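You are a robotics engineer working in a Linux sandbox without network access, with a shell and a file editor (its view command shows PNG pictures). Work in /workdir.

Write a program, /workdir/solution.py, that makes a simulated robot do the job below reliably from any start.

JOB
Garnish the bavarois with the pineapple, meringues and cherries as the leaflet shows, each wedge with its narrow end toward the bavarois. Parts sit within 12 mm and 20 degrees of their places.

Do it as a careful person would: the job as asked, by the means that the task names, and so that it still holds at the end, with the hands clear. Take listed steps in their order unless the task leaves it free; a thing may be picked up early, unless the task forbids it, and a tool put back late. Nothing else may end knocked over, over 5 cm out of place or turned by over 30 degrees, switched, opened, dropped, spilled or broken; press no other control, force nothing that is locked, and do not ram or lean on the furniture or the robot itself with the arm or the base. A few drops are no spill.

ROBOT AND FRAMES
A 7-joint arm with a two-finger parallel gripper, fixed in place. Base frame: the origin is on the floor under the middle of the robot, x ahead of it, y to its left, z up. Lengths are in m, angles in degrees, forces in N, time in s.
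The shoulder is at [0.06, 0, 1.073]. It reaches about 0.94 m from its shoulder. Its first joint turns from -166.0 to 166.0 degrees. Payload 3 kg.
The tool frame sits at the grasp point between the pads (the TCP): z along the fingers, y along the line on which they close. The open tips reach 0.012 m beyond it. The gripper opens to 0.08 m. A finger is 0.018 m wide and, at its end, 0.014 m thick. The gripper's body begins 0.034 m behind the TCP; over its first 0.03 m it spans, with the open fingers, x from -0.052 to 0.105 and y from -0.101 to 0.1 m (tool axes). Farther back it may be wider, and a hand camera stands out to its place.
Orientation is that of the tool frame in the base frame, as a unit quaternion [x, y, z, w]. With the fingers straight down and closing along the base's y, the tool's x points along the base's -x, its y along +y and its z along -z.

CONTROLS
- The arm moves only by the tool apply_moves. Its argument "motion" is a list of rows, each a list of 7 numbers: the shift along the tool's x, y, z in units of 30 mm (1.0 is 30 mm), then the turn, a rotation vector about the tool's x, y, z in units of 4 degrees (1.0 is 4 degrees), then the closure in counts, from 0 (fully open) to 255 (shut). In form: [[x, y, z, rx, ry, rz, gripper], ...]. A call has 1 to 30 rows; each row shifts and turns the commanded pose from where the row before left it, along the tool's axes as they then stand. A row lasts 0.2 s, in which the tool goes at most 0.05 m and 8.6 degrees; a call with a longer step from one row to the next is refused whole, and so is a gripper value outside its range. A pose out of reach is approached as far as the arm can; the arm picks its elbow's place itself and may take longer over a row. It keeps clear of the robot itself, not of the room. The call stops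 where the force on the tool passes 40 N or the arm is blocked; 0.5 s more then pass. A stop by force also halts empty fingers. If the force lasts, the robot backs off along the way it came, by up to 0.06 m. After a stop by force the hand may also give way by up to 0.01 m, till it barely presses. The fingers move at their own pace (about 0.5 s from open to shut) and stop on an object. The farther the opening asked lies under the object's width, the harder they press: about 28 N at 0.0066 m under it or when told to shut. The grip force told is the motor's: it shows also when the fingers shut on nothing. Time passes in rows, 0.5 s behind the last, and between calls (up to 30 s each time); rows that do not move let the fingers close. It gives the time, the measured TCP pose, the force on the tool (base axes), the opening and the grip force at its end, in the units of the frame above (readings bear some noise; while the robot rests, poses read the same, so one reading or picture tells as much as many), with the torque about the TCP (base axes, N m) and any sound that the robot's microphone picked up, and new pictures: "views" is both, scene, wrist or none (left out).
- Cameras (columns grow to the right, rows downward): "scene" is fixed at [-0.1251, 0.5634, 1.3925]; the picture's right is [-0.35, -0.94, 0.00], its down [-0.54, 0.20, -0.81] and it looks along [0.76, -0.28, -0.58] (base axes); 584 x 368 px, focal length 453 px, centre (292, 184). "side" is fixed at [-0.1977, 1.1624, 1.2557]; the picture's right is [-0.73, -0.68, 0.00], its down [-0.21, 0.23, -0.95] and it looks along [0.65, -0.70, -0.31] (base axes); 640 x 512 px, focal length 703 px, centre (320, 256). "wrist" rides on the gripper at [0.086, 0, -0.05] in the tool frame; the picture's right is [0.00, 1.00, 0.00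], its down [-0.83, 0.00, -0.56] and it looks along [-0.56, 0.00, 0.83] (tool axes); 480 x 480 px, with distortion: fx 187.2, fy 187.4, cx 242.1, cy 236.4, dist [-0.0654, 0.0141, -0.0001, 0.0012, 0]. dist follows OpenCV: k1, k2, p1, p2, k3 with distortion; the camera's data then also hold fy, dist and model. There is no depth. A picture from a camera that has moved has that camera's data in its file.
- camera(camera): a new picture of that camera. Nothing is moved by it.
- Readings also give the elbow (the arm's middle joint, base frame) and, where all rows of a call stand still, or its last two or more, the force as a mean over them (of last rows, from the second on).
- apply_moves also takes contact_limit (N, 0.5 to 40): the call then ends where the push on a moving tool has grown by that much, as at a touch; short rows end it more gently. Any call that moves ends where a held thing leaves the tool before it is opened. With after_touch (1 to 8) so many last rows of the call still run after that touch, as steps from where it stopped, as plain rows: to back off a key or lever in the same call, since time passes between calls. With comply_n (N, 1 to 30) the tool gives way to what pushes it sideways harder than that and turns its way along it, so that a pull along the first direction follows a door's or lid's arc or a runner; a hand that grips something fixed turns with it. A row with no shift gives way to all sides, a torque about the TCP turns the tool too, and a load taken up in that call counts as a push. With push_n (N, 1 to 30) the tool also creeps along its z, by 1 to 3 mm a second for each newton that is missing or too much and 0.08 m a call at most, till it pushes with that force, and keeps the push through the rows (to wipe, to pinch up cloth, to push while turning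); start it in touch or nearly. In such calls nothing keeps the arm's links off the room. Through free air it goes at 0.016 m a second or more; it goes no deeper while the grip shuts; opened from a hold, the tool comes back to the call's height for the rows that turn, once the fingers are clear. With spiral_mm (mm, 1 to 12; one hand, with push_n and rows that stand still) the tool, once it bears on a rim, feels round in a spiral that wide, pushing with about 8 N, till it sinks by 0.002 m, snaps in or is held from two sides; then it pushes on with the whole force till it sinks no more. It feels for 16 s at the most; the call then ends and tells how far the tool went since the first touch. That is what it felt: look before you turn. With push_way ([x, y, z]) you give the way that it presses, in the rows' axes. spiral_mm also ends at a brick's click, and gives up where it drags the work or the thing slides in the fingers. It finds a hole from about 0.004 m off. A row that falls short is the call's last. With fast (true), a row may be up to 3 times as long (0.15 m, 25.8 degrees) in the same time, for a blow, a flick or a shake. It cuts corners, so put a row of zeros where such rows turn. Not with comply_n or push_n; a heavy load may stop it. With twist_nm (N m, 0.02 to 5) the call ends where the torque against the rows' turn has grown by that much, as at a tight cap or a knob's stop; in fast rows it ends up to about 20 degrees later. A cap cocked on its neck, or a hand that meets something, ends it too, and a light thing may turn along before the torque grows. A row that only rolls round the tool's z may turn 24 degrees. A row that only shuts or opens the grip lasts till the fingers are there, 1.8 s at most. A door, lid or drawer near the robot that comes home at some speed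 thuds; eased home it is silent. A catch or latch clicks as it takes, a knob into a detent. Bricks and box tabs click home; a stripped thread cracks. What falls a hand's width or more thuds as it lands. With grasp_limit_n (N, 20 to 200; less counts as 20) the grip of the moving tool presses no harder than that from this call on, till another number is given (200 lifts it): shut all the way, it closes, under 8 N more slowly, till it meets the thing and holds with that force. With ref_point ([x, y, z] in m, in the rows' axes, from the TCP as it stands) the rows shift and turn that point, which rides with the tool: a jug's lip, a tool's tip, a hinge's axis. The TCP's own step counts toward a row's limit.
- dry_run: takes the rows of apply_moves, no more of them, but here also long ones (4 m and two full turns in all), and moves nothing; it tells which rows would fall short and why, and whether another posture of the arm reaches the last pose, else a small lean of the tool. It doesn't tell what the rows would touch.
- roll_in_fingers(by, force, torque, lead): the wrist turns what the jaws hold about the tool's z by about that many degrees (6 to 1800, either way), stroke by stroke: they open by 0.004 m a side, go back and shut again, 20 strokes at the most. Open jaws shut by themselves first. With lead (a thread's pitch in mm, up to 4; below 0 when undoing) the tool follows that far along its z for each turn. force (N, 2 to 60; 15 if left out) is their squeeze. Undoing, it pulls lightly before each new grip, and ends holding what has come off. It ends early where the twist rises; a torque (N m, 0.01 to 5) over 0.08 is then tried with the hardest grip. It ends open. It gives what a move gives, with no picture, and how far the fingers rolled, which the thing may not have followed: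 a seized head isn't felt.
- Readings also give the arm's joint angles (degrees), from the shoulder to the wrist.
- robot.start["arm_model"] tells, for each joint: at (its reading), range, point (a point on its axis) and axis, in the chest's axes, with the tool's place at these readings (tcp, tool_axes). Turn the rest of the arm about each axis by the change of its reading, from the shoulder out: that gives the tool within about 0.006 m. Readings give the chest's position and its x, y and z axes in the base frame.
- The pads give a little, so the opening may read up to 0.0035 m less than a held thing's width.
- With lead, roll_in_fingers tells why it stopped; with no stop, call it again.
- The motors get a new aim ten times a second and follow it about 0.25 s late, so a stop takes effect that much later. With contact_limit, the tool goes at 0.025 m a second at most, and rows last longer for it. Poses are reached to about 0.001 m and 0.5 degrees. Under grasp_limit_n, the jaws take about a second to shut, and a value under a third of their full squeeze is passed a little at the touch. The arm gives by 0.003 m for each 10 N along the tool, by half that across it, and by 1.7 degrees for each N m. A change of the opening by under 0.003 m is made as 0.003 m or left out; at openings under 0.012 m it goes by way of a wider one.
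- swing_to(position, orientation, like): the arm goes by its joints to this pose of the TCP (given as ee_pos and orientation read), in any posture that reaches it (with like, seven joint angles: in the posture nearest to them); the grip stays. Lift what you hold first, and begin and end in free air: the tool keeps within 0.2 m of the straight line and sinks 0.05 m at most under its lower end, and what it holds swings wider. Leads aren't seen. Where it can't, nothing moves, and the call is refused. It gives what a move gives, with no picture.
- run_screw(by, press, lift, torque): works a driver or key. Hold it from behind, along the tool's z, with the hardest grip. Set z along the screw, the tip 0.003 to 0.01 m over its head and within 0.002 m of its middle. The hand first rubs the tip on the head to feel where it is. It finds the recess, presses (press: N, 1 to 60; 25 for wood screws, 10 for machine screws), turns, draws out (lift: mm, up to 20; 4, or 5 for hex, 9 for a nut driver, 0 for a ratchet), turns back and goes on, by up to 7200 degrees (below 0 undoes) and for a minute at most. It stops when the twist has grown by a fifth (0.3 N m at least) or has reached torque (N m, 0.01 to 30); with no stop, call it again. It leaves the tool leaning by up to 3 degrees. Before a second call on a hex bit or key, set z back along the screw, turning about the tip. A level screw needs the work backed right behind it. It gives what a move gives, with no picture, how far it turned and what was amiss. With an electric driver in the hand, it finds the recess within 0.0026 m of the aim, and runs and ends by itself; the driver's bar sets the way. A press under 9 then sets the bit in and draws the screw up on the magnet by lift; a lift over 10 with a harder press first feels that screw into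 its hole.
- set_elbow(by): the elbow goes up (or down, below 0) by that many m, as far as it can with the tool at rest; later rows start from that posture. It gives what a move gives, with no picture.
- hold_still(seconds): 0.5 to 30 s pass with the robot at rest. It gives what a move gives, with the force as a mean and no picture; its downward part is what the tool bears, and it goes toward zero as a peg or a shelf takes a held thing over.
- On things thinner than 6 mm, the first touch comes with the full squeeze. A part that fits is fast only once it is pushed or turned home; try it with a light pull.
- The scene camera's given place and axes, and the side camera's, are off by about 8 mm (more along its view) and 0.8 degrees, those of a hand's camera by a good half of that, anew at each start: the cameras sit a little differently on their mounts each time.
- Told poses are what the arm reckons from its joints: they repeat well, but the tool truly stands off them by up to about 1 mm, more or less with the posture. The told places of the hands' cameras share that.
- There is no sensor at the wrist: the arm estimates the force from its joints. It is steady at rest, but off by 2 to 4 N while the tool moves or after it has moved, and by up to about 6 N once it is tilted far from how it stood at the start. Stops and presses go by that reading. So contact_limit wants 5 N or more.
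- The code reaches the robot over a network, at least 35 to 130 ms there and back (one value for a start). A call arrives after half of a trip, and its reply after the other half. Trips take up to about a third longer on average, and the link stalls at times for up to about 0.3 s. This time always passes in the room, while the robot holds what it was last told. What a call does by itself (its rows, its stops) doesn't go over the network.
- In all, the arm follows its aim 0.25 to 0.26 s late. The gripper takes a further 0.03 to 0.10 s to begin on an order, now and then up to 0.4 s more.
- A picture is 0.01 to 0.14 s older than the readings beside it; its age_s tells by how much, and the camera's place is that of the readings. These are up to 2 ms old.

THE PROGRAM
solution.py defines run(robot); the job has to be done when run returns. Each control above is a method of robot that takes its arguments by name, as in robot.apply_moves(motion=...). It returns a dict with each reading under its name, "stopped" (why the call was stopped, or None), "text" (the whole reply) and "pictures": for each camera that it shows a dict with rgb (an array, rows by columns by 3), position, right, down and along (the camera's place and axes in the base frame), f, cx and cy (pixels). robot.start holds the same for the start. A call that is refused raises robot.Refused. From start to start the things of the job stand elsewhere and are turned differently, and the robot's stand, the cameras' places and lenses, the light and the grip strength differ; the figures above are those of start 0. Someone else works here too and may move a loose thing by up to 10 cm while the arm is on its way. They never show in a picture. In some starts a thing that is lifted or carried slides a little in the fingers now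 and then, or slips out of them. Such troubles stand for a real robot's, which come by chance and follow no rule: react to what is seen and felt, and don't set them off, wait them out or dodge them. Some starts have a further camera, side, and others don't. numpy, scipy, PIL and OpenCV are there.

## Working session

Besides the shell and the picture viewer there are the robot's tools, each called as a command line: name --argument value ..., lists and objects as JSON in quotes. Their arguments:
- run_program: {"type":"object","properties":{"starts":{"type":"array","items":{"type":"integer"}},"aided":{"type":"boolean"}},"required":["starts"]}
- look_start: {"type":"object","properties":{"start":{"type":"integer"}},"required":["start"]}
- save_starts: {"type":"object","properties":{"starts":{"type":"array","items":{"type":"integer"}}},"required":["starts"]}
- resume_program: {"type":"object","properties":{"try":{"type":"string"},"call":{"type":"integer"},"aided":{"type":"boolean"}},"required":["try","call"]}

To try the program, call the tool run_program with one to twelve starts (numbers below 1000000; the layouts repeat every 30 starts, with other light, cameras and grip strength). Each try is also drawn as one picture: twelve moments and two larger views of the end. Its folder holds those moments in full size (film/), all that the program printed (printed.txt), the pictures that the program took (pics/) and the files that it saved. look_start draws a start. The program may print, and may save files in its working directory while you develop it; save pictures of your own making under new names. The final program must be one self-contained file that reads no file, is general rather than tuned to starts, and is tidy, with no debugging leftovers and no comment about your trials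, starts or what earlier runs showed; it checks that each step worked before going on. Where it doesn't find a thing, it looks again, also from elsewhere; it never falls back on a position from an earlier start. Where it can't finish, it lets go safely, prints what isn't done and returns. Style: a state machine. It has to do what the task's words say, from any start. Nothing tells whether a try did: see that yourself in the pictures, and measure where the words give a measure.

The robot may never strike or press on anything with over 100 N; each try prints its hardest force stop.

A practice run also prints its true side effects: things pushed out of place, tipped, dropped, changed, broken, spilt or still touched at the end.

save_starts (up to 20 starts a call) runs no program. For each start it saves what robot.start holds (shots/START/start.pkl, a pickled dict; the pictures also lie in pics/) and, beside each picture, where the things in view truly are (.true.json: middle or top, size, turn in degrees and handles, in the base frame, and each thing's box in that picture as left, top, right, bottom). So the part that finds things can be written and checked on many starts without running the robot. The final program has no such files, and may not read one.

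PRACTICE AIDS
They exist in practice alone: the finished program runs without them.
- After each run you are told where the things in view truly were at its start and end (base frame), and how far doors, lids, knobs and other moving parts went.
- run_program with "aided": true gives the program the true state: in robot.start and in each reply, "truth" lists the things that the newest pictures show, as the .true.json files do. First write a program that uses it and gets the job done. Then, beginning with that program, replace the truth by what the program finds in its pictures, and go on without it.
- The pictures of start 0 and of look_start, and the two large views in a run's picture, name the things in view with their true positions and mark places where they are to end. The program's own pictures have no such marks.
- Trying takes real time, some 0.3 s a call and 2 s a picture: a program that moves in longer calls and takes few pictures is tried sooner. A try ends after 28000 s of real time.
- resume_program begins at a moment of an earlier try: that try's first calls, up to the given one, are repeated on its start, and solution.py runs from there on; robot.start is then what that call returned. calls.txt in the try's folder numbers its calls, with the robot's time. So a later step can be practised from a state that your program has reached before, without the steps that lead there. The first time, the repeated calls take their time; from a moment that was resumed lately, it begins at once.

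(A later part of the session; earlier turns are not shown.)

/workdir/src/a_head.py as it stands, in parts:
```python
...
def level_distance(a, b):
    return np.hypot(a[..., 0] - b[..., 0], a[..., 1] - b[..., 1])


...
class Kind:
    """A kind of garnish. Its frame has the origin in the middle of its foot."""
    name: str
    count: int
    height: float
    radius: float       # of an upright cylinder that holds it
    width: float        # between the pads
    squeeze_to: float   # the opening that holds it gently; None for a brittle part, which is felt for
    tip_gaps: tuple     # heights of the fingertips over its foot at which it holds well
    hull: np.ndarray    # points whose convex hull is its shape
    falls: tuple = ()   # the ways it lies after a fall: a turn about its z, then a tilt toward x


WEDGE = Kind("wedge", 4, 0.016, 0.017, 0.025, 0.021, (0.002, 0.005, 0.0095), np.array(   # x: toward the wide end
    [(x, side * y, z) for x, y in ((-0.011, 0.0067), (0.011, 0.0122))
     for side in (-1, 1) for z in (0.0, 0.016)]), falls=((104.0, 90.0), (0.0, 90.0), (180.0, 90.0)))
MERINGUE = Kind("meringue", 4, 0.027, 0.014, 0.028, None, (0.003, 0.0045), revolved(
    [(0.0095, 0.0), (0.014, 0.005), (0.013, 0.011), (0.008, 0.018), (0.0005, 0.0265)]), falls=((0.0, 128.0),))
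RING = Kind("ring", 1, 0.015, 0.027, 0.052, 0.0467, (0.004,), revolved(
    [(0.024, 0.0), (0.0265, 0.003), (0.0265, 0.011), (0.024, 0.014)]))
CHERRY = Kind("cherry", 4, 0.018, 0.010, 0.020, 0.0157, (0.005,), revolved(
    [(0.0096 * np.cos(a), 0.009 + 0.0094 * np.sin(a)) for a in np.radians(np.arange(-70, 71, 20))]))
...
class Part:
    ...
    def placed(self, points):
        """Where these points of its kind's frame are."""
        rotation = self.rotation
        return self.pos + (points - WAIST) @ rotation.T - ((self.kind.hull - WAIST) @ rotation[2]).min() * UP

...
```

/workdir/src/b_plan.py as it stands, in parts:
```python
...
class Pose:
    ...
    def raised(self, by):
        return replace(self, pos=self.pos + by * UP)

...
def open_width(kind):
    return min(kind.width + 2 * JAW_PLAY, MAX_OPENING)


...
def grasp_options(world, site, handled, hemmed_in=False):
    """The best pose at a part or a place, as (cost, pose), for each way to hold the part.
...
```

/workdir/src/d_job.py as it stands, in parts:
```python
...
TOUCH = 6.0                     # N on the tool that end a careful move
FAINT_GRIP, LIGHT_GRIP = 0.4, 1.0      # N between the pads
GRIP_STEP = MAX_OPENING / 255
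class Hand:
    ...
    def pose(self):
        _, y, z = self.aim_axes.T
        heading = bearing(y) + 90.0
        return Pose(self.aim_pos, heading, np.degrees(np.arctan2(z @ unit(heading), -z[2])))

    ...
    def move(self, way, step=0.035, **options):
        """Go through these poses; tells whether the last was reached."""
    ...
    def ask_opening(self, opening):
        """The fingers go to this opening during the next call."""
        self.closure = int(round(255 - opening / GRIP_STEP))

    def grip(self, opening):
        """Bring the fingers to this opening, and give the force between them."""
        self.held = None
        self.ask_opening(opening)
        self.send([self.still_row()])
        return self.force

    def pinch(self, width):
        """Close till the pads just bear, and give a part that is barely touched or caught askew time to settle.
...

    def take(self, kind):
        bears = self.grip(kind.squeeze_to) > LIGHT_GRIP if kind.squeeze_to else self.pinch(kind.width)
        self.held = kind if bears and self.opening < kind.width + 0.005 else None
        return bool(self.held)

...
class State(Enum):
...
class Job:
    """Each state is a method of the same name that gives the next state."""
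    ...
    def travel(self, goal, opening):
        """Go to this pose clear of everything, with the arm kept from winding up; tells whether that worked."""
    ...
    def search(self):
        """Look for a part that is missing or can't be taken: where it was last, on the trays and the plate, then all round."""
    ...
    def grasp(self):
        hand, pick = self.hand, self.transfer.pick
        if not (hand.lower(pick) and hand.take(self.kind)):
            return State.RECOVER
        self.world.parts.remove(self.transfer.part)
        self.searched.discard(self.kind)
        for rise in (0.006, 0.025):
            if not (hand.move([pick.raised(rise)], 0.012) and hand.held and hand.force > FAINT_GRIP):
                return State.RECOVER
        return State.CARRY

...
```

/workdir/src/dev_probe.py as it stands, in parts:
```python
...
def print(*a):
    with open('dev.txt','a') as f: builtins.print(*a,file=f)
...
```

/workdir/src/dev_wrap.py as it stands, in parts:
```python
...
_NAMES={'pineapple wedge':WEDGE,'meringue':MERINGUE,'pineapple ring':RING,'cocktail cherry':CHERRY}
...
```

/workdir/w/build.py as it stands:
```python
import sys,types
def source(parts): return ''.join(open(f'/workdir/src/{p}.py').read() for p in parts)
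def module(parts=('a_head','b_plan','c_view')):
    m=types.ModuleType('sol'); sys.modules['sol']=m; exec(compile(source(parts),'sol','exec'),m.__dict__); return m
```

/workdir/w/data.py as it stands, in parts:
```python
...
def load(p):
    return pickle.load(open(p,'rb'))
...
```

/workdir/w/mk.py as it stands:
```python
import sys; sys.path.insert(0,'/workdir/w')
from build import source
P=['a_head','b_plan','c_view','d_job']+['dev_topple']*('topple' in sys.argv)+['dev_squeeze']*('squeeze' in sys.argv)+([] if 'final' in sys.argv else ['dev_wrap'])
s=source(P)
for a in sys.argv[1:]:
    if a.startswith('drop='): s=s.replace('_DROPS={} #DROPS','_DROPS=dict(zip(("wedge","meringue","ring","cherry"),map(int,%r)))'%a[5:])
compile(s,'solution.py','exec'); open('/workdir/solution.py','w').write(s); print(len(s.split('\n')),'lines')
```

run_program --starts '[5,27]' --aided true

```text
start 5: the program ran to its end; ended at 154 s after 79 calls; force stops 0; side effects: garnish wedge2 broken; picture: runs/039_start5/film.png
truly, at the start (base frame, m): pineapple ring middle [0.034, 0.576, 0.751], turned 6.0 degrees; pineapple wedge middle [0.096, 0.432, 0.752], turned 26.0 degrees; meringue middle [0.611, 0.621, 0.757], turned 2.0 degrees; cocktail cherry middle [0.615, 0.502, 0.753], turned 2.0 degrees; pineapple wedge middle [0.006, 0.422, 0.752], turned 106.0 degrees; meringue middle [0.521, 0.617, 0.757], turned 2.0 degrees; cocktail cherry middle [0.525, 0.499, 0.753], turned 2.0 degrees; pineapple wedge middle [0.088, 0.503, 0.752], turned -149.0 degrees; meringue middle [0.613, 0.559, 0.757], turned 2.0 degrees; cocktail cherry middle [0.617, 0.449, 0.753], turned 2.0 degrees; pineapple wedge middle [-0.002, 0.493, 0.752], turned -54.0 degrees;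 meringue middle [0.523, 0.555, 0.757], turned 2.0 degrees; cocktail cherry middle [0.527, 0.446, 0.753], turned 2.0 degrees; bavarois middle [0.315, 0.518, 0.779], turned 0.0 degrees; baking tray middle [0.043, 0.501, 0.746], turned 6.0 degrees
truly, at the end (base frame, m): pineapple ring middle [0.034, 0.576, 0.751], turned 6.0 degrees; pineapple wedge middle [0.412, 0.519, 0.756], turned -3.0 degrees; meringue middle [0.611, 0.621, 0.757], turned 2.0 degrees; cocktail cherry middle [0.615, 0.502, 0.753], turned 2.0 degrees; pineapple wedge middle [0.219, 0.519, 0.756], turned 180.0 degrees; meringue middle [0.521, 0.617, 0.757], turned 2.0 degrees; cocktail cherry middle [0.525, 0.499, 0.753], turned 2.0 degrees; pineapple wedge middle [0.315, 0.617, 0.756], turned 90.0 degrees; meringue middle [0.613, 0.559, 0.757], turned 2.0 degrees; cocktail cherry middle [0.617, 0.449, 0.753], turned 2.0 degrees; pineapple wedge middle [0.315, 0.422, 0.756], turned -90.0 degrees; meringue middle [0.523, 0.555, 0.757], turned 2.0 degrees; cocktail cherry middle [0.527, 0.446, 0.753], turned 2.0 degrees; bavarois middle [0.315, 0.518, 0.779], turned 0.0 degrees; leaflet middle [0.178, 0.842, 0.873], turned -18.0 degrees; baking tray middle [0.569, 0.534, 0.746], turned 2.0 degrees
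truly, parts that move: white pizza box right back ear turns from 90 (shut) to 0 (open) degrees: 0 at the start, 0 to 0 on the way, 0 at the end; white pizza box right front ear turns from 90 (shut) to 0 (open) degrees: -0 at the start, -0 to -0 on the way, -0 at the end; white pizza box right side turns from 90 (shut) to 0 (open) degrees: 0 at the start, 0 to 0 on the way, 0 at the end
at [0.006 0.424] ask 0.02 open 0.0234 force 22.6
at [0.097 0.433] ask 0.019 open 0.0227 force 21.8
at [0.087 0.504] ask 0.018 open 0.021 force 21.0
at [-0.001  0.493] ask 0.0165 open 0.0206 force 29.3
Not done; still to be placed: 4 of 4 (meringue), 1 of 1 (ring), 4 of 4 (cherry).

start 27: the program ran to its end; ended at 144 s after 76 calls; force stops 0; side effects: garnish wedge2 broken; garnish wedge3 broken; picture: runs/039_start27/film.png
truly, at the start (base frame, m): pineapple ring middle [0.005, 0.638, 0.751], turned 15.0 degrees; pineapple wedge middle [0.088, 0.505, 0.752], turned 35.0 degrees; meringue middle [0.621, 0.642, 0.757], turned 1.0 degrees; cocktail cherry middle [0.623, 0.523, 0.753], turned 1.0 degrees; pineapple wedge middle [0.001, 0.482, 0.752], turned 115.0 degrees; meringue middle [0.531, 0.64, 0.757], turned 1.0 degrees; cocktail cherry middle [0.533, 0.521, 0.753], turned 1.0 degrees; pineapple wedge middle [0.069, 0.574, 0.752], turned -140.0 degrees; meringue middle [0.622, 0.58, 0.757], turned 1.0 degrees; cocktail cherry middle [0.623, 0.47, 0.753], turned 1.0 degrees; pineapple wedge middle [-0.018, 0.551, 0.752], turned -45.0 degrees; meringue middle [0.532, 0.578, 0.757], turned 1.0 degrees; cocktail cherry middle [0.533, 0.468, 0.753], turned 1.0 degrees; baking tray middle [0.025, 0.566, 0.746], turned 15.0 degrees; bavarois middle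 [0.315, 0.568, 0.779], turned 0.0 degrees
truly, at the end (base frame, m): pineapple ring middle [0.005, 0.638, 0.751], turned 15.0 degrees; pineapple wedge middle [0.217, 0.567, 0.756], turned 179.0 degrees; meringue middle [0.621, 0.642, 0.757], turned 1.0 degrees; cocktail cherry middle [0.623, 0.523, 0.753], turned 1.0 degrees; pineapple wedge middle [0.414, 0.567, 0.756], turned 0.0 degrees; meringue middle [0.531, 0.64, 0.757], turned 1.0 degrees; cocktail cherry middle [0.533, 0.521, 0.753], turned 1.0 degrees; pineapple wedge middle [0.316, 0.664, 0.756], turned 90.0 degrees; meringue middle [0.622, 0.58, 0.757], turned 1.0 degrees; cocktail cherry middle [0.623, 0.47, 0.753], turned 1.0 degrees; pineapple wedge middle [0.316, 0.471, 0.756], turned -90.0 degrees; meringue middle [0.532, 0.578, 0.757], turned 1.0 degrees; cocktail cherry middle [0.533, 0.468, 0.753], turned 1.0 degrees; bavarois middle [0.315, 0.568, 0.779], turned 0.0 degrees; leaflet middle [0.21, 0.837, 0.873], turned 2.0 degrees; baking tray middle [0.577, 0.556, 0.746], turned 1.0 degrees
at [0.001 0.482] ask 0.02 open 0.0224 force 17.6
at [0.089 0.505] ask 0.019 open 0.0219 force 21.7
at [0.068 0.573] ask 0.018 open 0.0205 force 20.7
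at [-0.016  0.549] ask 0.0165 open 0.0202 force 26.4
Not done; still to be placed: 4 of 4 (meringue), 1 of 1 (ring), 4 of 4 (cherry).
```

```bash
cd /workdir && cat > w/slides.py <<'E'
import glob,re,sys,numpy as np
n=0
for d in sorted(sum((glob.glob(f'/workdir/runs/{p}*') for p in sys.argv[1].split(',')),[])):
    try: T=open(d+'/dev.txt').read().split('\n')
    except: continue
    kind=None;g=None
    for l in T:
        m=re.search(r'choose  > approach (\w+)',l)
        if m: kind=m[1];g=None
        if 'DROP' in l: g=None
        m=re.search(r'(grasp|carry) +> (\w+) +open (\S+)/(\S+) rel \[(.*?)\] tilt (\d+)',l)
        if not m: continue
        v=np.array([float(x) for x in m[5].split()])
        if m[1]=='grasp':
            g=(m[3],m[4],v,m[6]) if m[2]=='carry' else None
            if m[2]!='carry': print(d[14:],kind,'grasp fail',m[3],m[4],v,m[6])
        elif g:
            n+=1
            if np.linalg.norm(v-g[2])>2.5 or m[2]!='place': print(d[14:],kind,g[0],g[1],g[2],'->',m[2],m[3],m[4],v,'tilt',m[6])
print(n)
E
python3 w/slides.py 02,030,031,032,037,038 | cut -c1-150 | tail -60
```

```text
027_start10 wedge 24.4 16.1 [-0.   0.6  9.4] -> place 22.8 10.7 [-2.9  0.2  8.9] tilt 6
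027_start10 cherry 17.8 9.7 [ 0.3 -0.   8.3] -> place 17.2 8.0 [ 1.6  0.2 13.8] tilt 1
027_start5 cherry 17.1 8.6 [1.  0.  7.7] -> place 17.1 7.8 [ 0.6  0.1 10.3] tilt 2
027_start7 wedge 23.2 11.5 [-1.5 -0.3  9.3] -> recover 23.2 11.3 [-1.4 -0.9  8.2] tilt 0
027_start7 wedge grasp fail 38.4 0.2 [-1.5 -0.4 17.6] 0
027_start7 wedge grasp fail 38.4 0.1 [-2.2 -0.8 17.1] 0
030_start17 wedge 23.3 15.1 [-1.6  2.   7.8] -> place 23.3 14.9 [-2.8 -1.2  7.6] tilt 0
030_start17 meringue 26.2 6.7 [-0.   1.4  6.1] -> place 26.2 7.0 [ 0.3 -1.4  6.2] tilt 0
030_start18 meringue 27.4 0.2 [0.1 0.2 4.3] -> place 27.4 0.1 [-165.7 -144.9  -21.5] tilt 119
030_start21 wedge 24.4 16.6 [ 0.3 -0.2  8.8] -> place 23.3 13.2 [-2.2  1.2  7.5] tilt 6
030_start7 wedge 24.5 13.7 [-0.4 -0.5  7.7] -> place 23.2 9.7 [-3.2 -0.3  7.1] tilt 2
030_start7 meringue 27.6 0.1 [-7.6  3.7 28.5] -> place 27.6 0.0 [ 89.8 -96.6  54.6] tilt 0
031_start15 meringue 27.6 2.2 [0.5 1.2 3.6] -> place 27.6 2.4 [-0.1 -1.3  3.5] tilt 0
031_start23 wedge 22.7 15.0 [ 0.6 -0.1  8.6] -> place 22.0 10.8 [-2.5  0.3  6.7] tilt 1
031_start23 meringue 26.2 2.7 [-0.4 -0.7  4.3] -> place 26.2 1.7 [-0.4  0.3  6.7] tilt 0
031_start25 meringue grasp fail 27.6 0.2 [-0.1 -0.1  4.2] 0
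031_start29 wedge 23.8 21.0 [ 1.4  0.2 10.9] -> place 23.8 21.3 [-0.5  0.8  9.3] tilt 1
031_start32 cherry 16.8 8.4 [-0.1  0.2  7.9] -> place 16.8 7.3 [-1.8 -0.5  9.9] tilt 3
031_start4 wedge 24.1 19.5 [0.  0.6 8.8] -> place 22.4 8.6 [-5.4  0.6  7.4] tilt 8
032_start1 wedge grasp fail 38.7 0.3 [ 7.3 -0.4  8.7] 0
032_start1 wedge grasp fail 38.7 0.1 [ 5.  -1.7  8.5] 0
032_start1 wedge grasp fail 38.7 0.0 [6.1 0.1 8.3] 0
032_start2 wedge 24.4 14.7 [-0.4  0.1 11.6] -> place 23.4 10.6 [ 3.3  0.9 10.7] tilt 4
032_start2 meringue 26.2 1.9 [0.8 0.1 4.9] -> place 26.2 1.7 [-0.6  0.2  7.3] tilt 0
032_start3 meringue grasp fail 26.6 0.2 [ 1.8 -1.   4.9] 0
032_start3 meringue 29.1 3.9 [ 3.1 -1.7  5.1] -> place 27.7 0.0 [ 88.4 -98.8  53.2] tilt 0
037_start12 cherry 17.4 12.1 [0.1 0.5 7.8] -> place 17.5 9.8 [-0.8 -0.3 11.1] tilt 2
037_start16 cherry 17.8 8.6 [ 0.1 -0.3  6.7] -> place 17.7 7.9 [ 0.3 -0.8 10. ] tilt 3
037_start24 wedge 24.1 11.7 [-1.3  0.7  9.2] -> place 23.2 8.4 [-4.8  1.   6.6] tilt 4
037_start3 meringue grasp fail 21.6 0.1 [ 62.5 -32.5 -22.2] 0
038_start13 meringue grasp fail 27.7 0.3 [-0.1 -0.2  5.1] 3
038_start3 wedge grasp fail 21.3 0.1 [16.   0.2 12.3] 0
038_start3 cherry 17.6 9.4 [ 0.3 -1.4 11. ] -> place 17.6 9.4 [ 1.4  0.9 10.5] tilt 1
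038_start5 wedge 23.8 19.1 [ 1.5  0.3 12. ] -> place 22.4 12.0 [ 3.8  0.6 10.4] tilt 2
038_start5 meringue grasp fail 26.9 0.4 [0.6 0.3 4.9] 0
658
```

```bash
cd /workdir && grep -v 'changed by as much' runs/038_start16/dev.txt | awk '($1>=238 && $1<=690) || /!/' | grep -v -E '(align|grasp|carry|place) +> (grasp|carry|place|inspect)' | cut -c1-250; echo; grep -v 'changed by as much' runs/038_start13/dev.txt | awk '($1>=345) || /!/' | grep -v -E '(align|grasp|carry|place) +> (grasp|carry|place|inspect)' | cut -c1-150 | sed -n '4,60p'
```

```text
   ! carry 62.6 [0.6546, 0.3119, 0.8484] [-0.7, 2.3, -0.8] 0.0215 0.0 []
   ! carry 238.1 [0.6988, 0.3736, 0.8505] [0.7, 1.7, 0.6] 0.027 0.1 ['heard: thud']
  238  127 carry   > recover  open 27.0/0.1 rel [ -1.7 -12.5  93.7] tilt 1
  245  128 recover > choose    n 4414
  245  133 choose  > approach meringue [0.817 0.178 0.744] -> [0.625 0.417 0.748] cost 0.43 lean 20 h 17.4 turn 151 53
  259  133 approach> align    err [0.6 1.3] n 4414
  293  158 inspect > choose   placed [-0.8 -0.4] n 4414
  293  160 choose  > approach meringue [0.917 0.14  0.744] -> [0.624 0.221 0.748] cost 0.88 lean 35 h 18.0 turn 178 -111
  305  160 approach> align    err [0.3 1. ] n 4414
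  339  182 inspect > choose   placed [-0.6 -0.4] n 4414
  339  185 choose  > search   
  653  185 search  > choose    n 4414
  653  235 choose  > approach ring [0.451 0.595 0.744] -> [0.624 0.319 0.818] cost 0.20 lean 0 h 16.0 turn 18 22
  677  235 approach> recover  err [0.2 1.4] n 4414
  683  236 recover > choose    n 4414
  683  240 choose  > approach ring [0.45  0.596 0.744] -> [0.624 0.319 0.818] cost 0.21 lean 0 h 16.0 turn -26 22
   ! carry 739.9 [0.5819, 0.3202, 0.8774] [1.6, 2.9, -0.7] 0.016 0.0 []

   DROP at [0.3262, 0.5526, 0.8511] None {('ringue', 0.344, 0.578, 0.758, 119)}
   ! carry 345.1 [0.3262, 0.5526, 0.8511] [2.2, -0.5, 1.0] 0.0264 0.1 []
  345  171 carry   > recover  open 26.4/0.1 rel [-41.4 -29.3  84. ] tilt 119
  351  172 recover > choose    n 4314
  351  176 choose  > search   
  446  176 search  > choose    n 4414
  446  200 choose  > approach meringue [0.622 0.463 0.744] -> [0.245 0.536 0.748] cost 0.44 lean 20 h 17.4 turn -84 64
  469  200 approach> align    err [0.5 0.8] n 4414
  511  229 inspect > choose   placed [-0.9  1.2] n 4414
  511  231 choose  > approach meringue [0.539 0.534 0.744] -> [0.384 0.398 0.748] cost 0.56 lean 15 h 16.9 turn 11 -95
  522  231 approach> align    err [1.3 0.3] n 4414
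  557  254 inspect > choose   placed [0.1 0.4] n 4414
  557  256 choose  > search   
  605  256 search  > choose    n 4414
  605  268 choose  > approach meringue FALLEN -26 [0.345 0.581 0.751] -> [0.579 0.483 0.744] cost 5.29 lean 40 h 18.0 turn -49 110
  619  268 approach> choose   err [-2.5  3.9] tilt119 n 4414
  619  270 choose  > search   
  691  270 search  > choose    n 4414
  691  288 choose  > approach meringue FALLEN 160 [0.352 0.579 0.75 ] -> [0.538 0.522 0.744] cost 6.28 lean 40 h 18.0 turn -43 112
  704  288 approach> choose   err [-2.4  4. ] tilt119 n 4414
  704  290 choose  > search   
  750  290 search  > choose    n 4414
  750  302 choose  > approach meringue FALLEN -23 [0.344 0.581 0.75 ] -> [0.579 0.483 0.744] cost 5.45 lean 35 h 18.0 turn -46 113
  763  302 approach> choose   err [-1.6 -1.9] tilt119 n 4414
  763  304 choose  > search   
  812  304 search  > choose    n 4414
  812  316 choose  > approach meringue FALLEN -15 [0.345 0.58  0.75 ] -> [0.534 0.488 0.744] cost 4.52 lean -20 h 17.4 turn 141 118
  824  316 approach> choose   err [-0.6 -2.3] tilt119 n 4414
  824  318 choose  > approach meringue FALLEN -17 [0.351 0.59  0.75 ] -> [0.534 0.488 0.744] cost 4.25 lean 25 h 17.7 turn -40 -62
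  839  318 approach> choose   err [ -0.3 -21.1] tilt119 n 4414
  839  321 choose  > approach meringue FALLEN 177 [0.344 0.599 0.75 ] -> [0.579 0.483 0.744] cost 3.94 lean 7 h 17.5 turn 152 89
  853  321 approach> choose   err [ -0.3 -21.1] tilt119 n 4414
  853  324 choose  > search   
   ! swing search [59.8, -31.9, 1.6, 148.5, 0.8, 63.4, -0.8]
 1089  324 search  > choose    n 4414
 1089  383 choose  > approach ring [0.062 0.522 0.744] -> [0.314 0.467 0.818] cost 0.20 lean 0 h 16.0 turn 15 21
 1103  383 approach> align    err [0.7 0.4] n 4414
   DROP at [0.0628, 0.5225, 0.8353] None {('ringue', 0.344, 0.578, 0.758, 119)}
   ! carry 1113.2 [0.0628, 0.5225, 0.8353] [1.1, -0.6, -0.5] 0.0469 0.0 []
 1113  392 carry   > recover  open 46.9/0.0 rel [-0.2 -0.5 84.3] tilt 0
 1120  393 recover > choose    n 4414
 1120  397 choose  > approach ring [0.062 0.522 0.744] -> [0.314 0.467 0.818] cost 0.21 lean 0 h 16.0 turn -29 21
 1127  397 approach> align    err [0.2 0.9] n 4414
 1145  409 inspect > choose   placed [-0.4  1.3] n 4414
 1145  411 choose  > approach cherry [0.616 0.408 0.744] -> [0.344 0.437 0.816] cost 0.36 lean 0 h 17.0 turn 16 78
 1158  411 approach> align    err [1.  1.6] n 4414
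   DROP at [0.3868, 0.4419, 0.8782] None {('ringue', 0.344, 0.578, 0.758, 119), ('cherry', 0.399, 0.45, 0.758, 167)}
   ! carry 1170.3 [0.3868, 0.4419, 0.8782] [0.1, -1.2, -0.7] 0.0155 0.1 ['heard: thud']
 1170  419 carry   > recover  open 15.5/0.1 rel [ -0.6 -14.3 120.2] tilt 167
 1177  420 recover > choose    n 4414
 1177  424 choose  > approach meringue FALLEN 174 [0.348 0.573 0.75 ] -> [0.579 0.483 0.744] cost 5.85 lean -25 h 19.2 turn 150 86
 1188  424 approach> choose   err [-3.9  4.5] tilt119 n 4414
 1188  426 choose  > approach cherry [0.522 0.366 0.744] -> [0.344 0.496 0.816] cost 0.35 lean 0 h 17.0 turn 29 -15
 1203  426 approach> align    err [0.1 0.9] n 4414
 1221  438 inspect > choose   placed [1.  0.6] n 4414
 1221  440 choose  > approach cherry [0.527 0.419 0.744] -> [0.344 0.437 0.816] cost 0.36 lean 0 h 17.0 turn 18 78
 1233  440 approach> align    err [0.3 1.5] n 4414
```

```bash
cd /workdir && cat > /tmp/e.py <<'E'
import sys; sys.path.insert(0,'/workdir/w'); from ed import *
sub(D,'''FAINT_GRIP, LIGHT_GRIP = 0.4, 1.0      # N between the pads''','''FAINT_GRIP, LIGHT_GRIP, FIRM_GRIP = 0.4, 1.0, 11.0      # N between the pads''')
sub(D,'''    def take(self, kind):
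        bears = self.grip(kind.squeeze_to) > LIGHT_GRIP if kind.squeeze_to else self.pinch(kind.width)
''','''    def squeeze(self, width, tightest):
        """Close on a soft part step by step, till it is held firmly or the opening is the tightest that it bears."""
        opening = max(width - 0.002, tightest)
        while self.grip(opening) < FIRM_GRIP and opening > tightest:
            opening = max(opening - np.interp(self.force, [0.0, FIRM_GRIP], [0.0025, 0.001]), tightest)
            self.grip(opening + 0.006)
        return self.force > LIGHT_GRIP

    def take(self, part):
        kind = part.kind
        width = np.ptp(part.placed(kind.hull) @ self.aim_axes[:, 1])
        bears = self.squeeze(width, kind.squeeze_to) if kind.squeeze_to else self.pinch(kind.width)
''')
sub(D,'''hand.take(self.kind)''','''hand.take(self.transfer.part)''')
sub(A,'''    squeeze_to: float   # the opening that holds it gently; None for a brittle part, which is felt for''','''    squeeze_to: float   # the tightest opening that it bears; None for a brittle part, which is barely touched''')
E
python3 /tmp/e.py && python3 w/mk.py
```

```text
1510 lines
```

run_program --starts '[5,27,26,3,4,29]' --aided true

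```text
start 5: the program ran to its end; ended at 491 s after 281 calls; force stops 0; side effects: none; picture: runs/040_start5/film.png
truly, at the start (base frame, m): pineapple ring middle [0.034, 0.576, 0.751], turned 6.0 degrees; pineapple wedge middle [0.096, 0.432, 0.752], turned 26.0 degrees; meringue middle [0.611, 0.621, 0.757], turned 2.0 degrees; cocktail cherry middle [0.615, 0.502, 0.753], turned 2.0 degrees; pineapple wedge middle [0.006, 0.422, 0.752], turned 106.0 degrees; meringue middle [0.521, 0.617, 0.757], turned 2.0 degrees; cocktail cherry middle [0.525, 0.499, 0.753], turned 2.0 degrees; pineapple wedge middle [0.088, 0.503, 0.752], turned -149.0 degrees; meringue middle [0.613, 0.559, 0.757], turned 2.0 degrees; cocktail cherry middle [0.617, 0.449, 0.753], turned 2.0 degrees; pineapple wedge middle [-0.002, 0.493, 0.752], turned -54.0 degrees; meringue middle [0.523, 0.555, 0.757], turned 2.0 degrees; cocktail cherry middle [0.527, 0.446, 0.753], turned 2.0 degrees; bavarois middle [0.315, 0.518, 0.779], turned 0.0 degrees; baking tray middle [0.043, 0.501, 0.746], turned 6.0 degrees
truly, at the end (base frame, m): pineapple ring middle [0.315, 0.518, 0.825], turned -25.0 degrees; pineapple wedge middle [0.316, 0.615, 0.756], turned 90.0 degrees; meringue middle [0.385, 0.448, 0.761], turned 69.0 degrees; cocktail cherry middle [0.286, 0.489, 0.822], turned -12.0 degrees; pineapple wedge middle [0.218, 0.518, 0.756], turned 179.0 degrees; meringue middle [0.247, 0.449, 0.761], turned -13.0 degrees; cocktail cherry middle [0.345, 0.489, 0.822], turned 69.0 degrees; pineapple wedge middle [0.413, 0.519, 0.756], turned -2.0 degrees; meringue middle [0.384, 0.589, 0.761], turned -171.0 degrees; cocktail cherry middle [0.344, 0.548,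 0.822], turned -28.0 degrees; pineapple wedge middle [0.315, 0.422, 0.756], turned -89.0 degrees; meringue middle [0.247, 0.587, 0.761], turned 10.0 degrees; cocktail cherry middle [0.286, 0.548, 0.822], turned 61.0 degrees; bavarois middle [0.315, 0.518, 0.779], turned 0.0 degrees; leaflet middle [0.178, 0.842, 0.873], turned -18.0 degrees; baking tray middle [0.043, 0.501, 0.746], turned 6.0 degrees
truly, parts that move: white pizza box right back ear turns from 90 (shut) to 0 (open) degrees: 0 at the start, 0 to 0 on the way, 0 at the end; white pizza box right front ear turns from 90 (shut) to 0 (open) degrees: -0 at the start, -0 to -0 on the way, -0 at the end; white pizza box right side turns from 90 (shut) to 0 (open) degrees: 0 at the start, 0 to 0 on the way, 0 at the end
The bavarois is garnished.

start 27: the program ran to its end; ended at 462 s after 266 calls; force stops 0; side effects: garnish cherry3 broken; picture: runs/040_start27/film.png
truly, at the start (base frame, m): pineapple ring middle [0.005, 0.638, 0.751], turned 15.0 degrees; pineapple wedge middle [0.088, 0.505, 0.752], turned 35.0 degrees; meringue middle [0.621, 0.642, 0.757], turned 1.0 degrees; cocktail cherry middle [0.623, 0.523, 0.753], turned 1.0 degrees; pineapple wedge middle [0.001, 0.482, 0.752], turned 115.0 degrees; meringue middle [0.531, 0.64, 0.757], turned 1.0 degrees; cocktail cherry middle [0.533, 0.521, 0.753], turned 1.0 degrees; pineapple wedge middle [0.069, 0.574, 0.752], turned -140.0 degrees; meringue middle [0.622, 0.58, 0.757], turned 1.0 degrees; cocktail cherry middle [0.623, 0.47, 0.753], turned 1.0 degrees; pineapple wedge middle [-0.018, 0.551, 0.752], turned -45.0 degrees; meringue middle [0.532, 0.578, 0.757], turned 1.0 degrees; cocktail cherry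 middle [0.533, 0.468, 0.753], turned 1.0 degrees; baking tray middle [0.025, 0.566, 0.746], turned 15.0 degrees; bavarois middle [0.315, 0.568, 0.779], turned 0.0 degrees
truly, at the end (base frame, m): pineapple ring middle [0.315, 0.567, 0.825], turned -15.0 degrees; pineapple wedge middle [0.216, 0.568, 0.756], turned 180.0 degrees; meringue middle [0.384, 0.497, 0.761], turned 93.0 degrees; cocktail cherry middle [0.286, 0.538, 0.822], turned -14.0 degrees; pineapple wedge middle [0.412, 0.566, 0.756], turned 3.0 degrees; meringue middle [0.384, 0.635, 0.761], turned 165.0 degrees; cocktail cherry middle [0.284, 0.597, 0.822], turned 67.0 degrees; pineapple wedge middle [0.316, 0.665, 0.756], turned 90.0 degrees; meringue middle [0.246, 0.636, 0.761], turned -81.0 degrees; cocktail cherry middle [0.344, 0.538, 0.822], turned 60.0 degrees; pineapple wedge middle [0.315, 0.47, 0.756], turned -92.0 degrees; meringue middle [0.245, 0.497, 0.761], turned 89.0 degrees; cocktail cherry middle [0.346, 0.598, 0.822], turned -74.0 degrees; bavarois middle [0.315, 0.568, 0.779], turned 0.0 degrees; baking tray middle [0.577, 0.556, 0.746], turned 1.0 degrees; leaflet middle [0.21, 0.837, 0.873], turned 2.0 degrees
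The bavarois is garnished.

start 26: the program ran to its end; ended at 462 s after 268 calls; force stops 0; side effects: none; picture: runs/040_start26/film.png
truly, at the start (base frame, m): pineapple ring middle [0.002, 0.584, 0.751], turned -17.0 degrees; pineapple wedge middle [0.002, 0.428, 0.752], turned 3.0 degrees; meringue middle [0.654, 0.603, 0.757], turned 10.0 degrees; cocktail cherry middle [0.674, 0.486, 0.753], turned 10.0 degrees; pineapple wedge middle [-0.085, 0.454, 0.752], turned 83.0 degrees; meringue middle [0.565, 0.588, 0.757], turned 10.0 degrees; cocktail cherry middle [0.585, 0.471, 0.753], turned 10.0 degrees; pineapple wedge middle [0.023, 0.497, 0.752], turned -172.0 degrees; meringue middle [0.664, 0.542, 0.757], turned 10.0 degrees; cocktail cherry middle [0.683, 0.434, 0.753], turned 10.0 degrees; pineapple wedge middle [-0.064, 0.523, 0.752], turned -77.0 degrees; meringue middle [0.576, 0.527, 0.757], turned 10.0 degrees; cocktail cherry middle [0.594, 0.419, 0.753], turned 10.0 degrees; bavarois middle [0.315, 0.518, 0.779], turned 0.0 degrees; baking tray middle [0.624, 0.512, 0.746], turned 10.0 degrees
truly, at the end (base frame, m): pineapple ring middle [0.315, 0.518, 0.825], turned -25.0 degrees; pineapple wedge middle [0.411, 0.518, 0.756], turned -4.0 degrees; meringue middle [0.384, 0.447, 0.761], turned 69.0 degrees; cocktail cherry middle [0.286, 0.548, 0.822], turned -43.0 degrees; pineapple wedge middle [0.315, 0.614, 0.756], turned 89.0 degrees; meringue middle [0.384, 0.585, 0.761], turned 107.0 degrees; cocktail cherry middle [0.345, 0.547, 0.822], turned -5.0 degrees; pineapple wedge middle [0.218, 0.518, 0.756], turned 179.0 degrees; meringue middle [0.247, 0.448, 0.761], turned 16.0 degrees; cocktail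 cherry middle [0.345, 0.487, 0.822], turned 61.0 degrees; pineapple wedge middle [0.316, 0.422, 0.756], turned -91.0 degrees; meringue middle [0.247, 0.586, 0.761], turned 10.0 degrees; cocktail cherry middle [0.286, 0.488, 0.822], turned -29.0 degrees; bavarois middle [0.315, 0.518, 0.779], turned 0.0 degrees; baking tray middle [-0.02, 0.513, 0.746], turned -17.0 degrees; leaflet middle [0.019, 0.849, 0.873], turned -2.0 degrees
The bavarois is garnished.

start 3: the program ran to its end; ended at 452 s after 273 calls; force stops 0; side effects: none; picture: runs/040_start3/film.png
truly, at the start (base frame, m): pineapple ring middle [0.112, 0.56, 0.751], turned -4.0 degrees; pineapple wedge middle [0.147, 0.407, 0.752], turned 16.0 degrees; meringue middle [0.69, 0.549, 0.757], turned 15.0 degrees; cocktail cherry middle [0.722, 0.434, 0.753], turned 15.0 degrees; pineapple wedge middle [0.057, 0.413, 0.752], turned 96.0 degrees; meringue middle [0.603, 0.525, 0.757], turned 15.0 degrees; cocktail cherry middle [0.635, 0.41, 0.753], turned 15.0 degrees; pineapple wedge middle [0.151, 0.479, 0.752], turned -159.0 degrees; meringue middle [0.707, 0.489, 0.757], turned 15.0 degrees; cocktail cherry middle [0.736, 0.383, 0.753], turned 15.0 degrees; pineapple wedge middle [0.062, 0.485, 0.752], turned -64.0 degrees; meringue middle [0.62, 0.465, 0.757], turned 15.0 degrees; cocktail cherry middle [0.649, 0.359, 0.753], turned 15.0 degrees; bavarois middle [0.365, 0.468, 0.779], turned 0.0 degrees; baking tray middle [0.669, 0.455, 0.746], turned 15.0 degrees; baking tray middle [0.107, 0.485, 0.746], turned -4.0 degrees
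truly, at the end (base frame, m): pineapple ring middle [0.365, 0.467, 0.825], turned -33.0 degrees; pineapple wedge middle [0.265, 0.466, 0.756], turned 178.0 degrees; meringue middle [0.435, 0.396, 0.761], turned 66.0 degrees; cocktail cherry middle [0.335, 0.497, 0.822], turned 97.0 degrees; pineapple wedge middle [0.464, 0.466, 0.756], turned 0.0 degrees; meringue middle [0.434, 0.536, 0.761], turned -63.0 degrees; cocktail cherry middle [0.335, 0.438, 0.822], turned 0.0 degrees; pineapple wedge middle [0.364, 0.563, 0.756], turned 89.0 degrees; meringue middle [0.297, 0.535, 0.761], turned -45.0 degrees; cocktail cherry middle [0.395, 0.497, 0.822], turned -29.0 degrees; pineapple wedge middle [0.365, 0.368, 0.756], turned -92.0 degrees; meringue middle [0.295, 0.397, 0.761], turned 135.0 degrees; cocktail cherry middle [0.395, 0.438, 0.822], turned 61.0 degrees; bavarois middle [0.365, 0.468, 0.779], turned 0.0 degrees; baking tray middle [0.107, 0.485, 0.746], turned -4.0 degrees; leaflet middle [0.105, 0.765, 0.873], turned -6.0 degrees
The bavarois is garnished.

start 4: the program ran to its end; ended at 457 s after 256 calls; force stops 0; side effects: none; picture: runs/040_start4/film.png
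truly, at the start (base frame, m): pineapple ring middle [0.024, 0.597, 0.751], turned -4.0 degrees; pineapple wedge middle [0.058, 0.444, 0.752], turned 16.0 degrees; meringue middle [0.649, 0.62, 0.757], turned 8.0 degrees; cocktail cherry middle [0.666, 0.502, 0.753], turned 8.0 degrees; pineapple wedge middle [-0.032, 0.451, 0.752], turned 96.0 degrees; meringue middle [0.56, 0.607, 0.757], turned 8.0 degrees; cocktail cherry middle [0.577, 0.49, 0.753], turned 8.0 degrees; pineapple wedge middle [0.063, 0.515, 0.752], turned -159.0 degrees; meringue middle [0.658, 0.559, 0.757], turned 8.0 degrees; cocktail cherry middle [0.673, 0.45, 0.753], turned 8.0 degrees; pineapple wedge middle [-0.027, 0.522, 0.752], turned -64.0 degrees; meringue middle [0.569, 0.546, 0.757], turned 8.0 degrees; cocktail cherry middle [0.584, 0.437, 0.753], turned 8.0 degrees
truly, at the end (base frame, m): pineapple ring middle [0.314, 0.519, 0.825], turned -26.0 degrees; pineapple wedge middle [0.314, 0.619, 0.756], turned 90.0 degrees; meringue middle [0.384, 0.449, 0.761], turned 91.0 degrees; cocktail cherry middle [0.285, 0.548, 0.823], turned 85.0 degrees; pineapple wedge middle [0.411, 0.52, 0.756], turned 0.0 degrees; meringue middle [0.384, 0.589, 0.761], turned 113.0 degrees; cocktail cherry middle [0.285, 0.489, 0.822], turned -15.0 degrees; pineapple wedge middle [0.217, 0.519, 0.756], turned 180.0 degrees; meringue middle [0.245, 0.589, 0.761], turned -81.0 degrees; cocktail cherry middle [0.344, 0.549, 0.822], turned -30.0 degrees; pineapple wedge middle [0.316, 0.422, 0.756], turned -91.0 degrees; meringue middle [0.246, 0.449, 0.761], turned 98.0 degrees; cocktail cherry middle [0.344, 0.489, 0.822], turned 61.0 degrees; bavarois middle [0.315, 0.518, 0.779], turned 0.0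 degrees; leaflet middle [0.117, 0.816, 0.873], turned -8.0 degrees; baking tray middle [0.018, 0.522, 0.746], turned -4.0 degrees
The bavarois is garnished.

start 29: the program ran to its end; ended at 452 s after 276 calls; force stops 0; side effects: garnish ring broken; picture: runs/040_start29/film.png
truly, at the start (base frame, m): pineapple ring middle [0.417, 0.478, 0.751], turned -35.0 degrees; pineapple wedge middle [0.366, 0.329, 0.752], turned -15.0 degrees; meringue middle [0.887, 0.057, 0.757], turned -40.0 degrees; cocktail cherry middle [0.811, -0.034, 0.753], turned -40.0 degrees; pineapple wedge middle [0.293, 0.382, 0.752], turned 65.0 degrees; meringue middle [0.818, 0.115, 0.757], turned -40.0 degrees; cocktail cherry middle [0.742, 0.024, 0.753], turned -40.0 degrees; pineapple wedge middle [0.408, 0.388, 0.752], turned 170.0 degrees; meringue middle [0.848, 0.01, 0.757], turned -40.0 degrees; cocktail cherry middle [0.777, -0.075, 0.753], turned -40.0 degrees; pineapple wedge middle [0.335, 0.44, 0.752], turned -95.0 degrees; meringue middle [0.778, 0.067, 0.757], turned -40.0 degrees; cocktail cherry middle [0.708, -0.017, 0.753], turned -40.0 degrees; baking tray middle [0.373, 0.417, 0.746], turned -35.0 degrees
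truly, at the end (base frame, m): pineapple ring middle [0.587, 0.214, 0.825], turned -24.0 degrees; pineapple wedge middle [0.658, 0.284, 0.756], turned 46.0 degrees; meringue middle [0.588, 0.116, 0.761], turned 19.0 degrees; cocktail cherry middle [0.631, 0.215, 0.822], turned -53.0 degrees; pineapple wedge middle [0.522, 0.282, 0.756], turned 133.0 degrees; meringue middle [0.493, 0.215, 0.761], turned 58.0 degrees; cocktail cherry middle [0.547, 0.215, 0.822], turned -64.0 degrees; pineapple wedge middle [0.658, 0.146, 0.756], turned -47.0 degrees; meringue middle [0.589, 0.313, 0.761], turned -130.0 degrees; cocktail cherry middle [0.59, 0.173, 0.822], turned 19.0 degrees; pineapple wedge middle [0.519, 0.146, 0.756], turned -135.0 degrees; meringue middle [0.685, 0.215, 0.761], turned -130.0 degrees; cocktail cherry middle [0.588, 0.256, 0.822], turned 13.0 degrees; bavarois middle [0.589, 0.214, 0.779], turned -45.0 degrees; baking tray middle [0.373, 0.417, 0.746], turned -35.0 degrees; leaflet middle [0.592, 0.607, 0.873], turned -42.0 degrees
The bavarois is garnished.
```

```bash
cd /workdir && cat > w/squeezes.py <<'E'
# squeezes.py RUNS : the closing steps of every soft grip (opening/force, * = long call)
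import sys,glob,pickle,numpy as np
for d in sorted(sum((glob.glob(f'/workdir/runs/{p}*') for p in sys.argv[1].split(',')),[])):
    L=pickle.load(open(d+'/log.pkl','rb')); seqs=[];cur=None
    for i,(t,r) in enumerate(L):
        if t=='grasp':
            if cur is None: cur=[i]; seqs.append(cur)
            else: cur.append((r['clock']-L[i-1][1]['clock'],1000*r['opening'],r['grasp_force'],r['ee_pos'][2]-L[i-1][1]['ee_pos'][2]))
        else: cur=None
    print(d[14:])
    for s in seqs:
        c=[x for x in s[1:] if abs(x[3])<0.002]
        if c and c[-1][2]>4.5: print('  ',s[0],' '.join('%s%.1f/%.1f'%('*' if dt>4 else '+' if dt>1.4 else '',o,f) for dt,o,f,_ in c),'then',' '.join('%.1f/%.1f'%x[1:3] for x in s[1:] if abs(x[3])>=0.002))
E
python3 w/squeezes.py 040_start27,040_start29,040_start5,040_start4
```

```text
040_start27
   25 23.8/16.2 then 23.8/15.5 23.8/16.0
   39 23.8/11.7 then 23.8/11.9 23.8/12.0
   53 +24.0/14.1 then 24.0/14.6 24.0/14.1
   67 24.2/16.8 then 24.2/17.0 24.2/16.8
   178 51.5/4.5 55.5/0.0 50.6/8.7 53.6/0.1 +49.4/11.3 then 49.4/11.4 49.4/11.6
   196 +11.0/29.1 then 16.6/0.1
   207 18.2/6.8 22.2/0.0 17.0/11.3 then 17.0/11.6 17.0/11.6
   223 17.8/8.9 21.8/0.0 +16.6/8.5 then 16.8/9.2 16.8/9.0
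   239 +18.1/8.6 21.9/0.1 +17.1/13.2 then 17.1/13.5 17.3/13.1
   255 17.1/0.1 22.1/0.1 15.0/7.0 then 15.0/6.7 15.0/7.0
040_start29
   27 24.6/16.2 then 24.6/15.8 24.6/16.5
   41 24.1/16.2 then 24.1/15.9 24.1/16.2
   55 24.3/14.4 then 24.3/13.8 24.3/13.9
   70 +23.6/8.5 26.6/0.0 23.1/14.9 then 23.1/14.8 23.1/15.5
   183 51.0/1.4 55.0/0.0 48.9/14.0 then 48.8/1.0
   197 51.0/1.1 55.0/0.0 49.3/6.9 53.2/0.1 +48.6/9.1 52.6/0.0 48.4/10.3 then 48.4/10.2 48.4/10.3
   217 18.3/5.7 21.3/0.0 17.5/11.1 then 17.5/10.7 17.5/11.4
   233 18.1/6.6 21.1/0.1 17.7/11.8 then 17.5/11.8 17.5/11.7
   249 18.3/7.4 21.3/0.1 17.5/14.1 then 17.5/14.1 17.5/14.3
   265 18.0/6.1 22.1/0.1 17.4/11.7 then 17.4/11.7 17.4/12.0
040_start4
   29 24.6/12.7 then 24.6/12.7 24.6/12.6
   44 24.6/11.7 then 24.6/11.3 24.6/11.3
   58 24.1/12.4 then 24.1/12.0 24.1/12.5
   72 24.4/13.2 then 24.4/14.1 24.4/14.0
   177 49.8/5.5 54.6/0.1 49.8/4.4 52.6/0.1 48.7/8.9 52.9/0.1 48.7/12.2 then 48.4/11.5 48.4/10.9
   197 18.2/8.1 22.1/0.1 17.6/13.3 then 17.6/13.0 17.6/13.0
   213 18.2/6.4 22.1/0.1 17.4/11.7 then 17.4/11.8 17.4/11.3
   229 17.6/7.6 21.6/0.1 17.6/7.9 then 17.6/8.3 17.6/8.1
   245 18.2/6.2 22.1/0.1 17.4/12.9 then 17.4/13.0 17.4/13.0
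040_start5
   25 24.5/14.9 then 24.5/14.5 24.5/15.0
   44 +24.5/15.3 then 24.5/15.1 24.5/14.8
   58 24.5/15.7 then 24.5/16.0 24.5/16.0
   73 24.1/9.6 26.9/0.0 23.8/17.5 then 23.8/17.4 23.8/16.8
   90 +24.5/15.2 then 24.5/15.5 24.5/15.5
   202 50.8/2.1 54.9/0.1 49.3/6.7 53.6/0.1 +48.6/10.0 52.8/0.1 +48.6/11.5 then 48.6/11.3 48.6/11.0
   222 +18.2/8.6 22.0/0.0 17.5/14.7 then 17.5/14.7 17.5/14.2
   238 18.2/6.2 21.3/0.1 17.1/12.7 then 17.1/12.5 17.1/12.8
   254 17.8/7.6 21.7/0.1 17.1/11.6 then 17.1/11.2 17.1/11.3
   270 17.8/7.8 21.7/0.0 +17.1/11.8 then 17.1/11.7 17.1/11.4
```

```bash
cd /workdir && cat > src/dev_cycle.py <<'E'


def _cycles(self):
    rng=np.random.default_rng(); h=self.hand; W=self.world; out=open('cyc.txt','w'); R=self.robot
    for part in sorted(W.parts,key=lambda p:p.kind.name):
        K=part.kind; opts=grasp_options(W,part,part)
        opts={w:o for w,o in opts.items() if w[2] in(0.0,180.0) and w[0]>=0}
        if not opts: continue
        pick=min(opts.values(),key=first)[1]; O=open_width(K); h.ask_opening(O)
        self.travel(pick.raised(0.04),O); R.hold_still(seconds=2.0)
        T=[t for t in R.camera(camera='wrist')['truth'] if _NAMES.get(t['name']) is K]
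        t=min(T,key=lambda t:level_distance(np.array(t['centre']),part.pos))
        if level_distance(np.array(t['centre']),part.pos)>0.004: continue
        h.move([pick],0.006)
        lo,hi={CHERRY:(16.8,18.0),RING:(48.2,49.8),WEDGE:(22.0,23.5),MERINGUE:(26.6,27.6)}[K]
        print('PART',K.name,part.pos.round(3),file=out)
        for n in range(CYCLES):
            a=rng.uniform(lo,hi); v=VARIANTS[rng.integers(len(VARIANTS))]
            h.grip(a/1000+0.005); o0=h.opening
            h.ask_opening(a/1000); c=h.closure; c0=h.reading['clock']
            rows={'A':[[0.0]*6+[c]],'B':[[0.01,0,0,0,0,0,c],[-0.01,0,0,0,0,0,c]],'C':[[0.0]*6+[c]]*3}[v]
            r=R.apply_moves(motion=rows); q=R.hold_still(seconds=0.5); h.reading=q
            print(v,'%.2f'%((255-c)*80/255),'%.1f'%(1000*o0),'%.1f'%(r['clock']-c0),'%.1f'%(1000*r['opening']),r['grasp_force'],'%.1f'%(q['clock']-r['clock']),'%.1f'%(1000*q['opening']),q['grasp_force'],'S' if r['stopped'] else '-',file=out,flush=True)
        h.grip(O); h.move([h.pose.raised(0.04)],0.015)
    return State.FINISH
Job.choose=_cycles
CYCLES=30; VARIANTS='AB'
E
sed -i "s/+\['dev_squeeze'\]\*('squeeze' in sys.argv)/+['dev_squeeze']*('squeeze' in sys.argv)+['dev_cycle']*('cycle' in sys.argv)/" w/mk.py && python3 w/mk.py cycle
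```

```text
1537 lines
```

run_program --starts '[27,4]' --aided true

```text
start 27: the program ran to its end; ended at 1412 s after 1270 calls; force stops 0; side effects: garnish ring broken; garnish meringue0 broken; garnish cherry0 broken; garnish meringue1 broken; garnish cherry1 broken; garnish cherry2 broken; picture: runs/041_start27/film.png
truly, at the start (base frame, m): pineapple ring middle [0.005, 0.638, 0.751], turned 15.0 degrees; pineapple wedge middle [0.088, 0.505, 0.752], turned 35.0 degrees; meringue middle [0.621, 0.642, 0.757], turned 1.0 degrees; cocktail cherry middle [0.623, 0.523, 0.753], turned 1.0 degrees; pineapple wedge middle [0.001, 0.482, 0.752], turned 115.0 degrees; meringue middle [0.531, 0.64, 0.757], turned 1.0 degrees; cocktail cherry middle [0.533, 0.521, 0.753], turned 1.0 degrees; pineapple wedge middle [0.069, 0.574, 0.752], turned -140.0 degrees; meringue middle [0.622, 0.58, 0.757], turned 1.0 degrees; cocktail cherry middle [0.623, 0.47, 0.753], turned 1.0 degrees; pineapple wedge middle [-0.018, 0.551, 0.752], turned -45.0 degrees; meringue middle [0.532, 0.578, 0.757], turned 1.0 degrees; cocktail cherry middle [0.533, 0.468, 0.753], turned 1.0 degrees; baking tray middle [0.025, 0.566, 0.746], turned 15.0 degrees; bavarois middle [0.315, 0.568, 0.779], turned 0.0 degrees
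truly, at the end (base frame, m): pineapple ring middle [0.005, 0.638, 0.751], turned 14.0 degrees; pineapple wedge middle [0.082, 0.501, 0.752], turned 35.0 degrees; meringue middle [0.621, 0.642, 0.757], turned 1.0 degrees; cocktail cherry middle [0.623, 0.522, 0.753], turned 1.0 degrees; pineapple wedge middle [0.002, 0.477, 0.752], turned 114.0 degrees; meringue middle [0.531, 0.64, 0.757], turned 0.0 degrees; cocktail cherry middle [0.533, 0.521, 0.753], turned 0.0 degrees; pineapple wedge middle [0.074, 0.58, 0.752], turned -138.0 degrees; meringue middle [0.623, 0.578, 0.757], turned 2.0 degrees; cocktail cherry middle [0.624, 0.469, 0.753], turned 1.0 degrees; pineapple wedge middle [-0.022, 0.555, 0.752], turned -44.0 degrees; meringue middle [0.533, 0.578, 0.757], turned 1.0 degrees; cocktail cherry middle [0.533, 0.468, 0.753], turned 0.0 degrees; bavarois middle [0.315, 0.568, 0.779], turned 0.0 degrees; leaflet middle [0.21, 0.837, 0.873], turned 2.0 degrees; baking tray middle [0.577, 0.556, 0.746], turned 1.0 degrees
Not done; still to be placed: 4 of 4 (wedge), 4 of 4 (meringue), 1 of 1 (ring), 4 of 4 (cherry).

start 4: the program ran to its end; ended at 1513 s after 1275 calls; force stops 1, the hardest at 40 N; side effects: garnish ring broken; garnish cherry0 broken; garnish cherry1 broken; garnish cherry2 broken; garnish meringue3 broken; garnish cherry3 broken; picture: runs/041_start4/film.png
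truly, at the start (base frame, m): pineapple ring middle [0.024, 0.597, 0.751], turned -4.0 degrees; pineapple wedge middle [0.058, 0.444, 0.752], turned 16.0 degrees; meringue middle [0.649, 0.62, 0.757], turned 8.0 degrees; cocktail cherry middle [0.666, 0.502, 0.753], turned 8.0 degrees; pineapple wedge middle [-0.032, 0.451, 0.752], turned 96.0 degrees; meringue middle [0.56, 0.607, 0.757], turned 8.0 degrees; cocktail cherry middle [0.577, 0.49, 0.753], turned 8.0 degrees; pineapple wedge middle [0.063, 0.515, 0.752], turned -159.0 degrees; meringue middle [0.658, 0.559, 0.757], turned 8.0 degrees; cocktail cherry middle [0.673, 0.45, 0.753], turned 8.0 degrees; pineapple wedge middle [-0.027, 0.522, 0.752], turned -64.0 degrees; meringue middle [0.569, 0.546, 0.757], turned 8.0 degrees; cocktail cherry middle [0.584, 0.437, 0.753], turned 8.0 degrees
truly, at the end (base frame, m): pineapple ring middle [0.025, 0.597, 0.751], turned 1.0 degrees; pineapple wedge middle [0.053, 0.444, 0.752], turned 19.0 degrees; meringue middle [0.648, 0.622, 0.757], turned 10.0 degrees; cocktail cherry middle [0.666, 0.503, 0.753], turned 10.0 degrees; pineapple wedge middle [-0.032, 0.447, 0.752], turned 95.0 degrees; meringue middle [0.558, 0.608, 0.757], turned 5.0 degrees; cocktail cherry middle [0.577, 0.489, 0.753], turned 8.0 degrees; pineapple wedge middle [0.068, 0.518, 0.752], turned -161.0 degrees; meringue middle [0.656, 0.56, 0.757], turned 9.0 degrees; cocktail cherry middle [0.673, 0.449, 0.753], turned 8.0 degrees; pineapple wedge middle [-0.026, 0.524, 0.752], turned -70.0 degrees; meringue middle [0.568, 0.546, 0.757], turned 7.0 degrees; cocktail cherry middle [0.584, 0.437, 0.753], turned 8.0 degrees; bavarois middle [0.315, 0.518, 0.779], turned 0.0 degrees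; baking tray middle [0.018, 0.522, 0.746], turned -4.0 degrees; baking tray middle [0.617, 0.53, 0.746], turned 8.0 degrees
Not done; still to be placed: 4 of 4 (wedge), 4 of 4 (meringue), 1 of 1 (ring), 4 of 4 (cherry).
```

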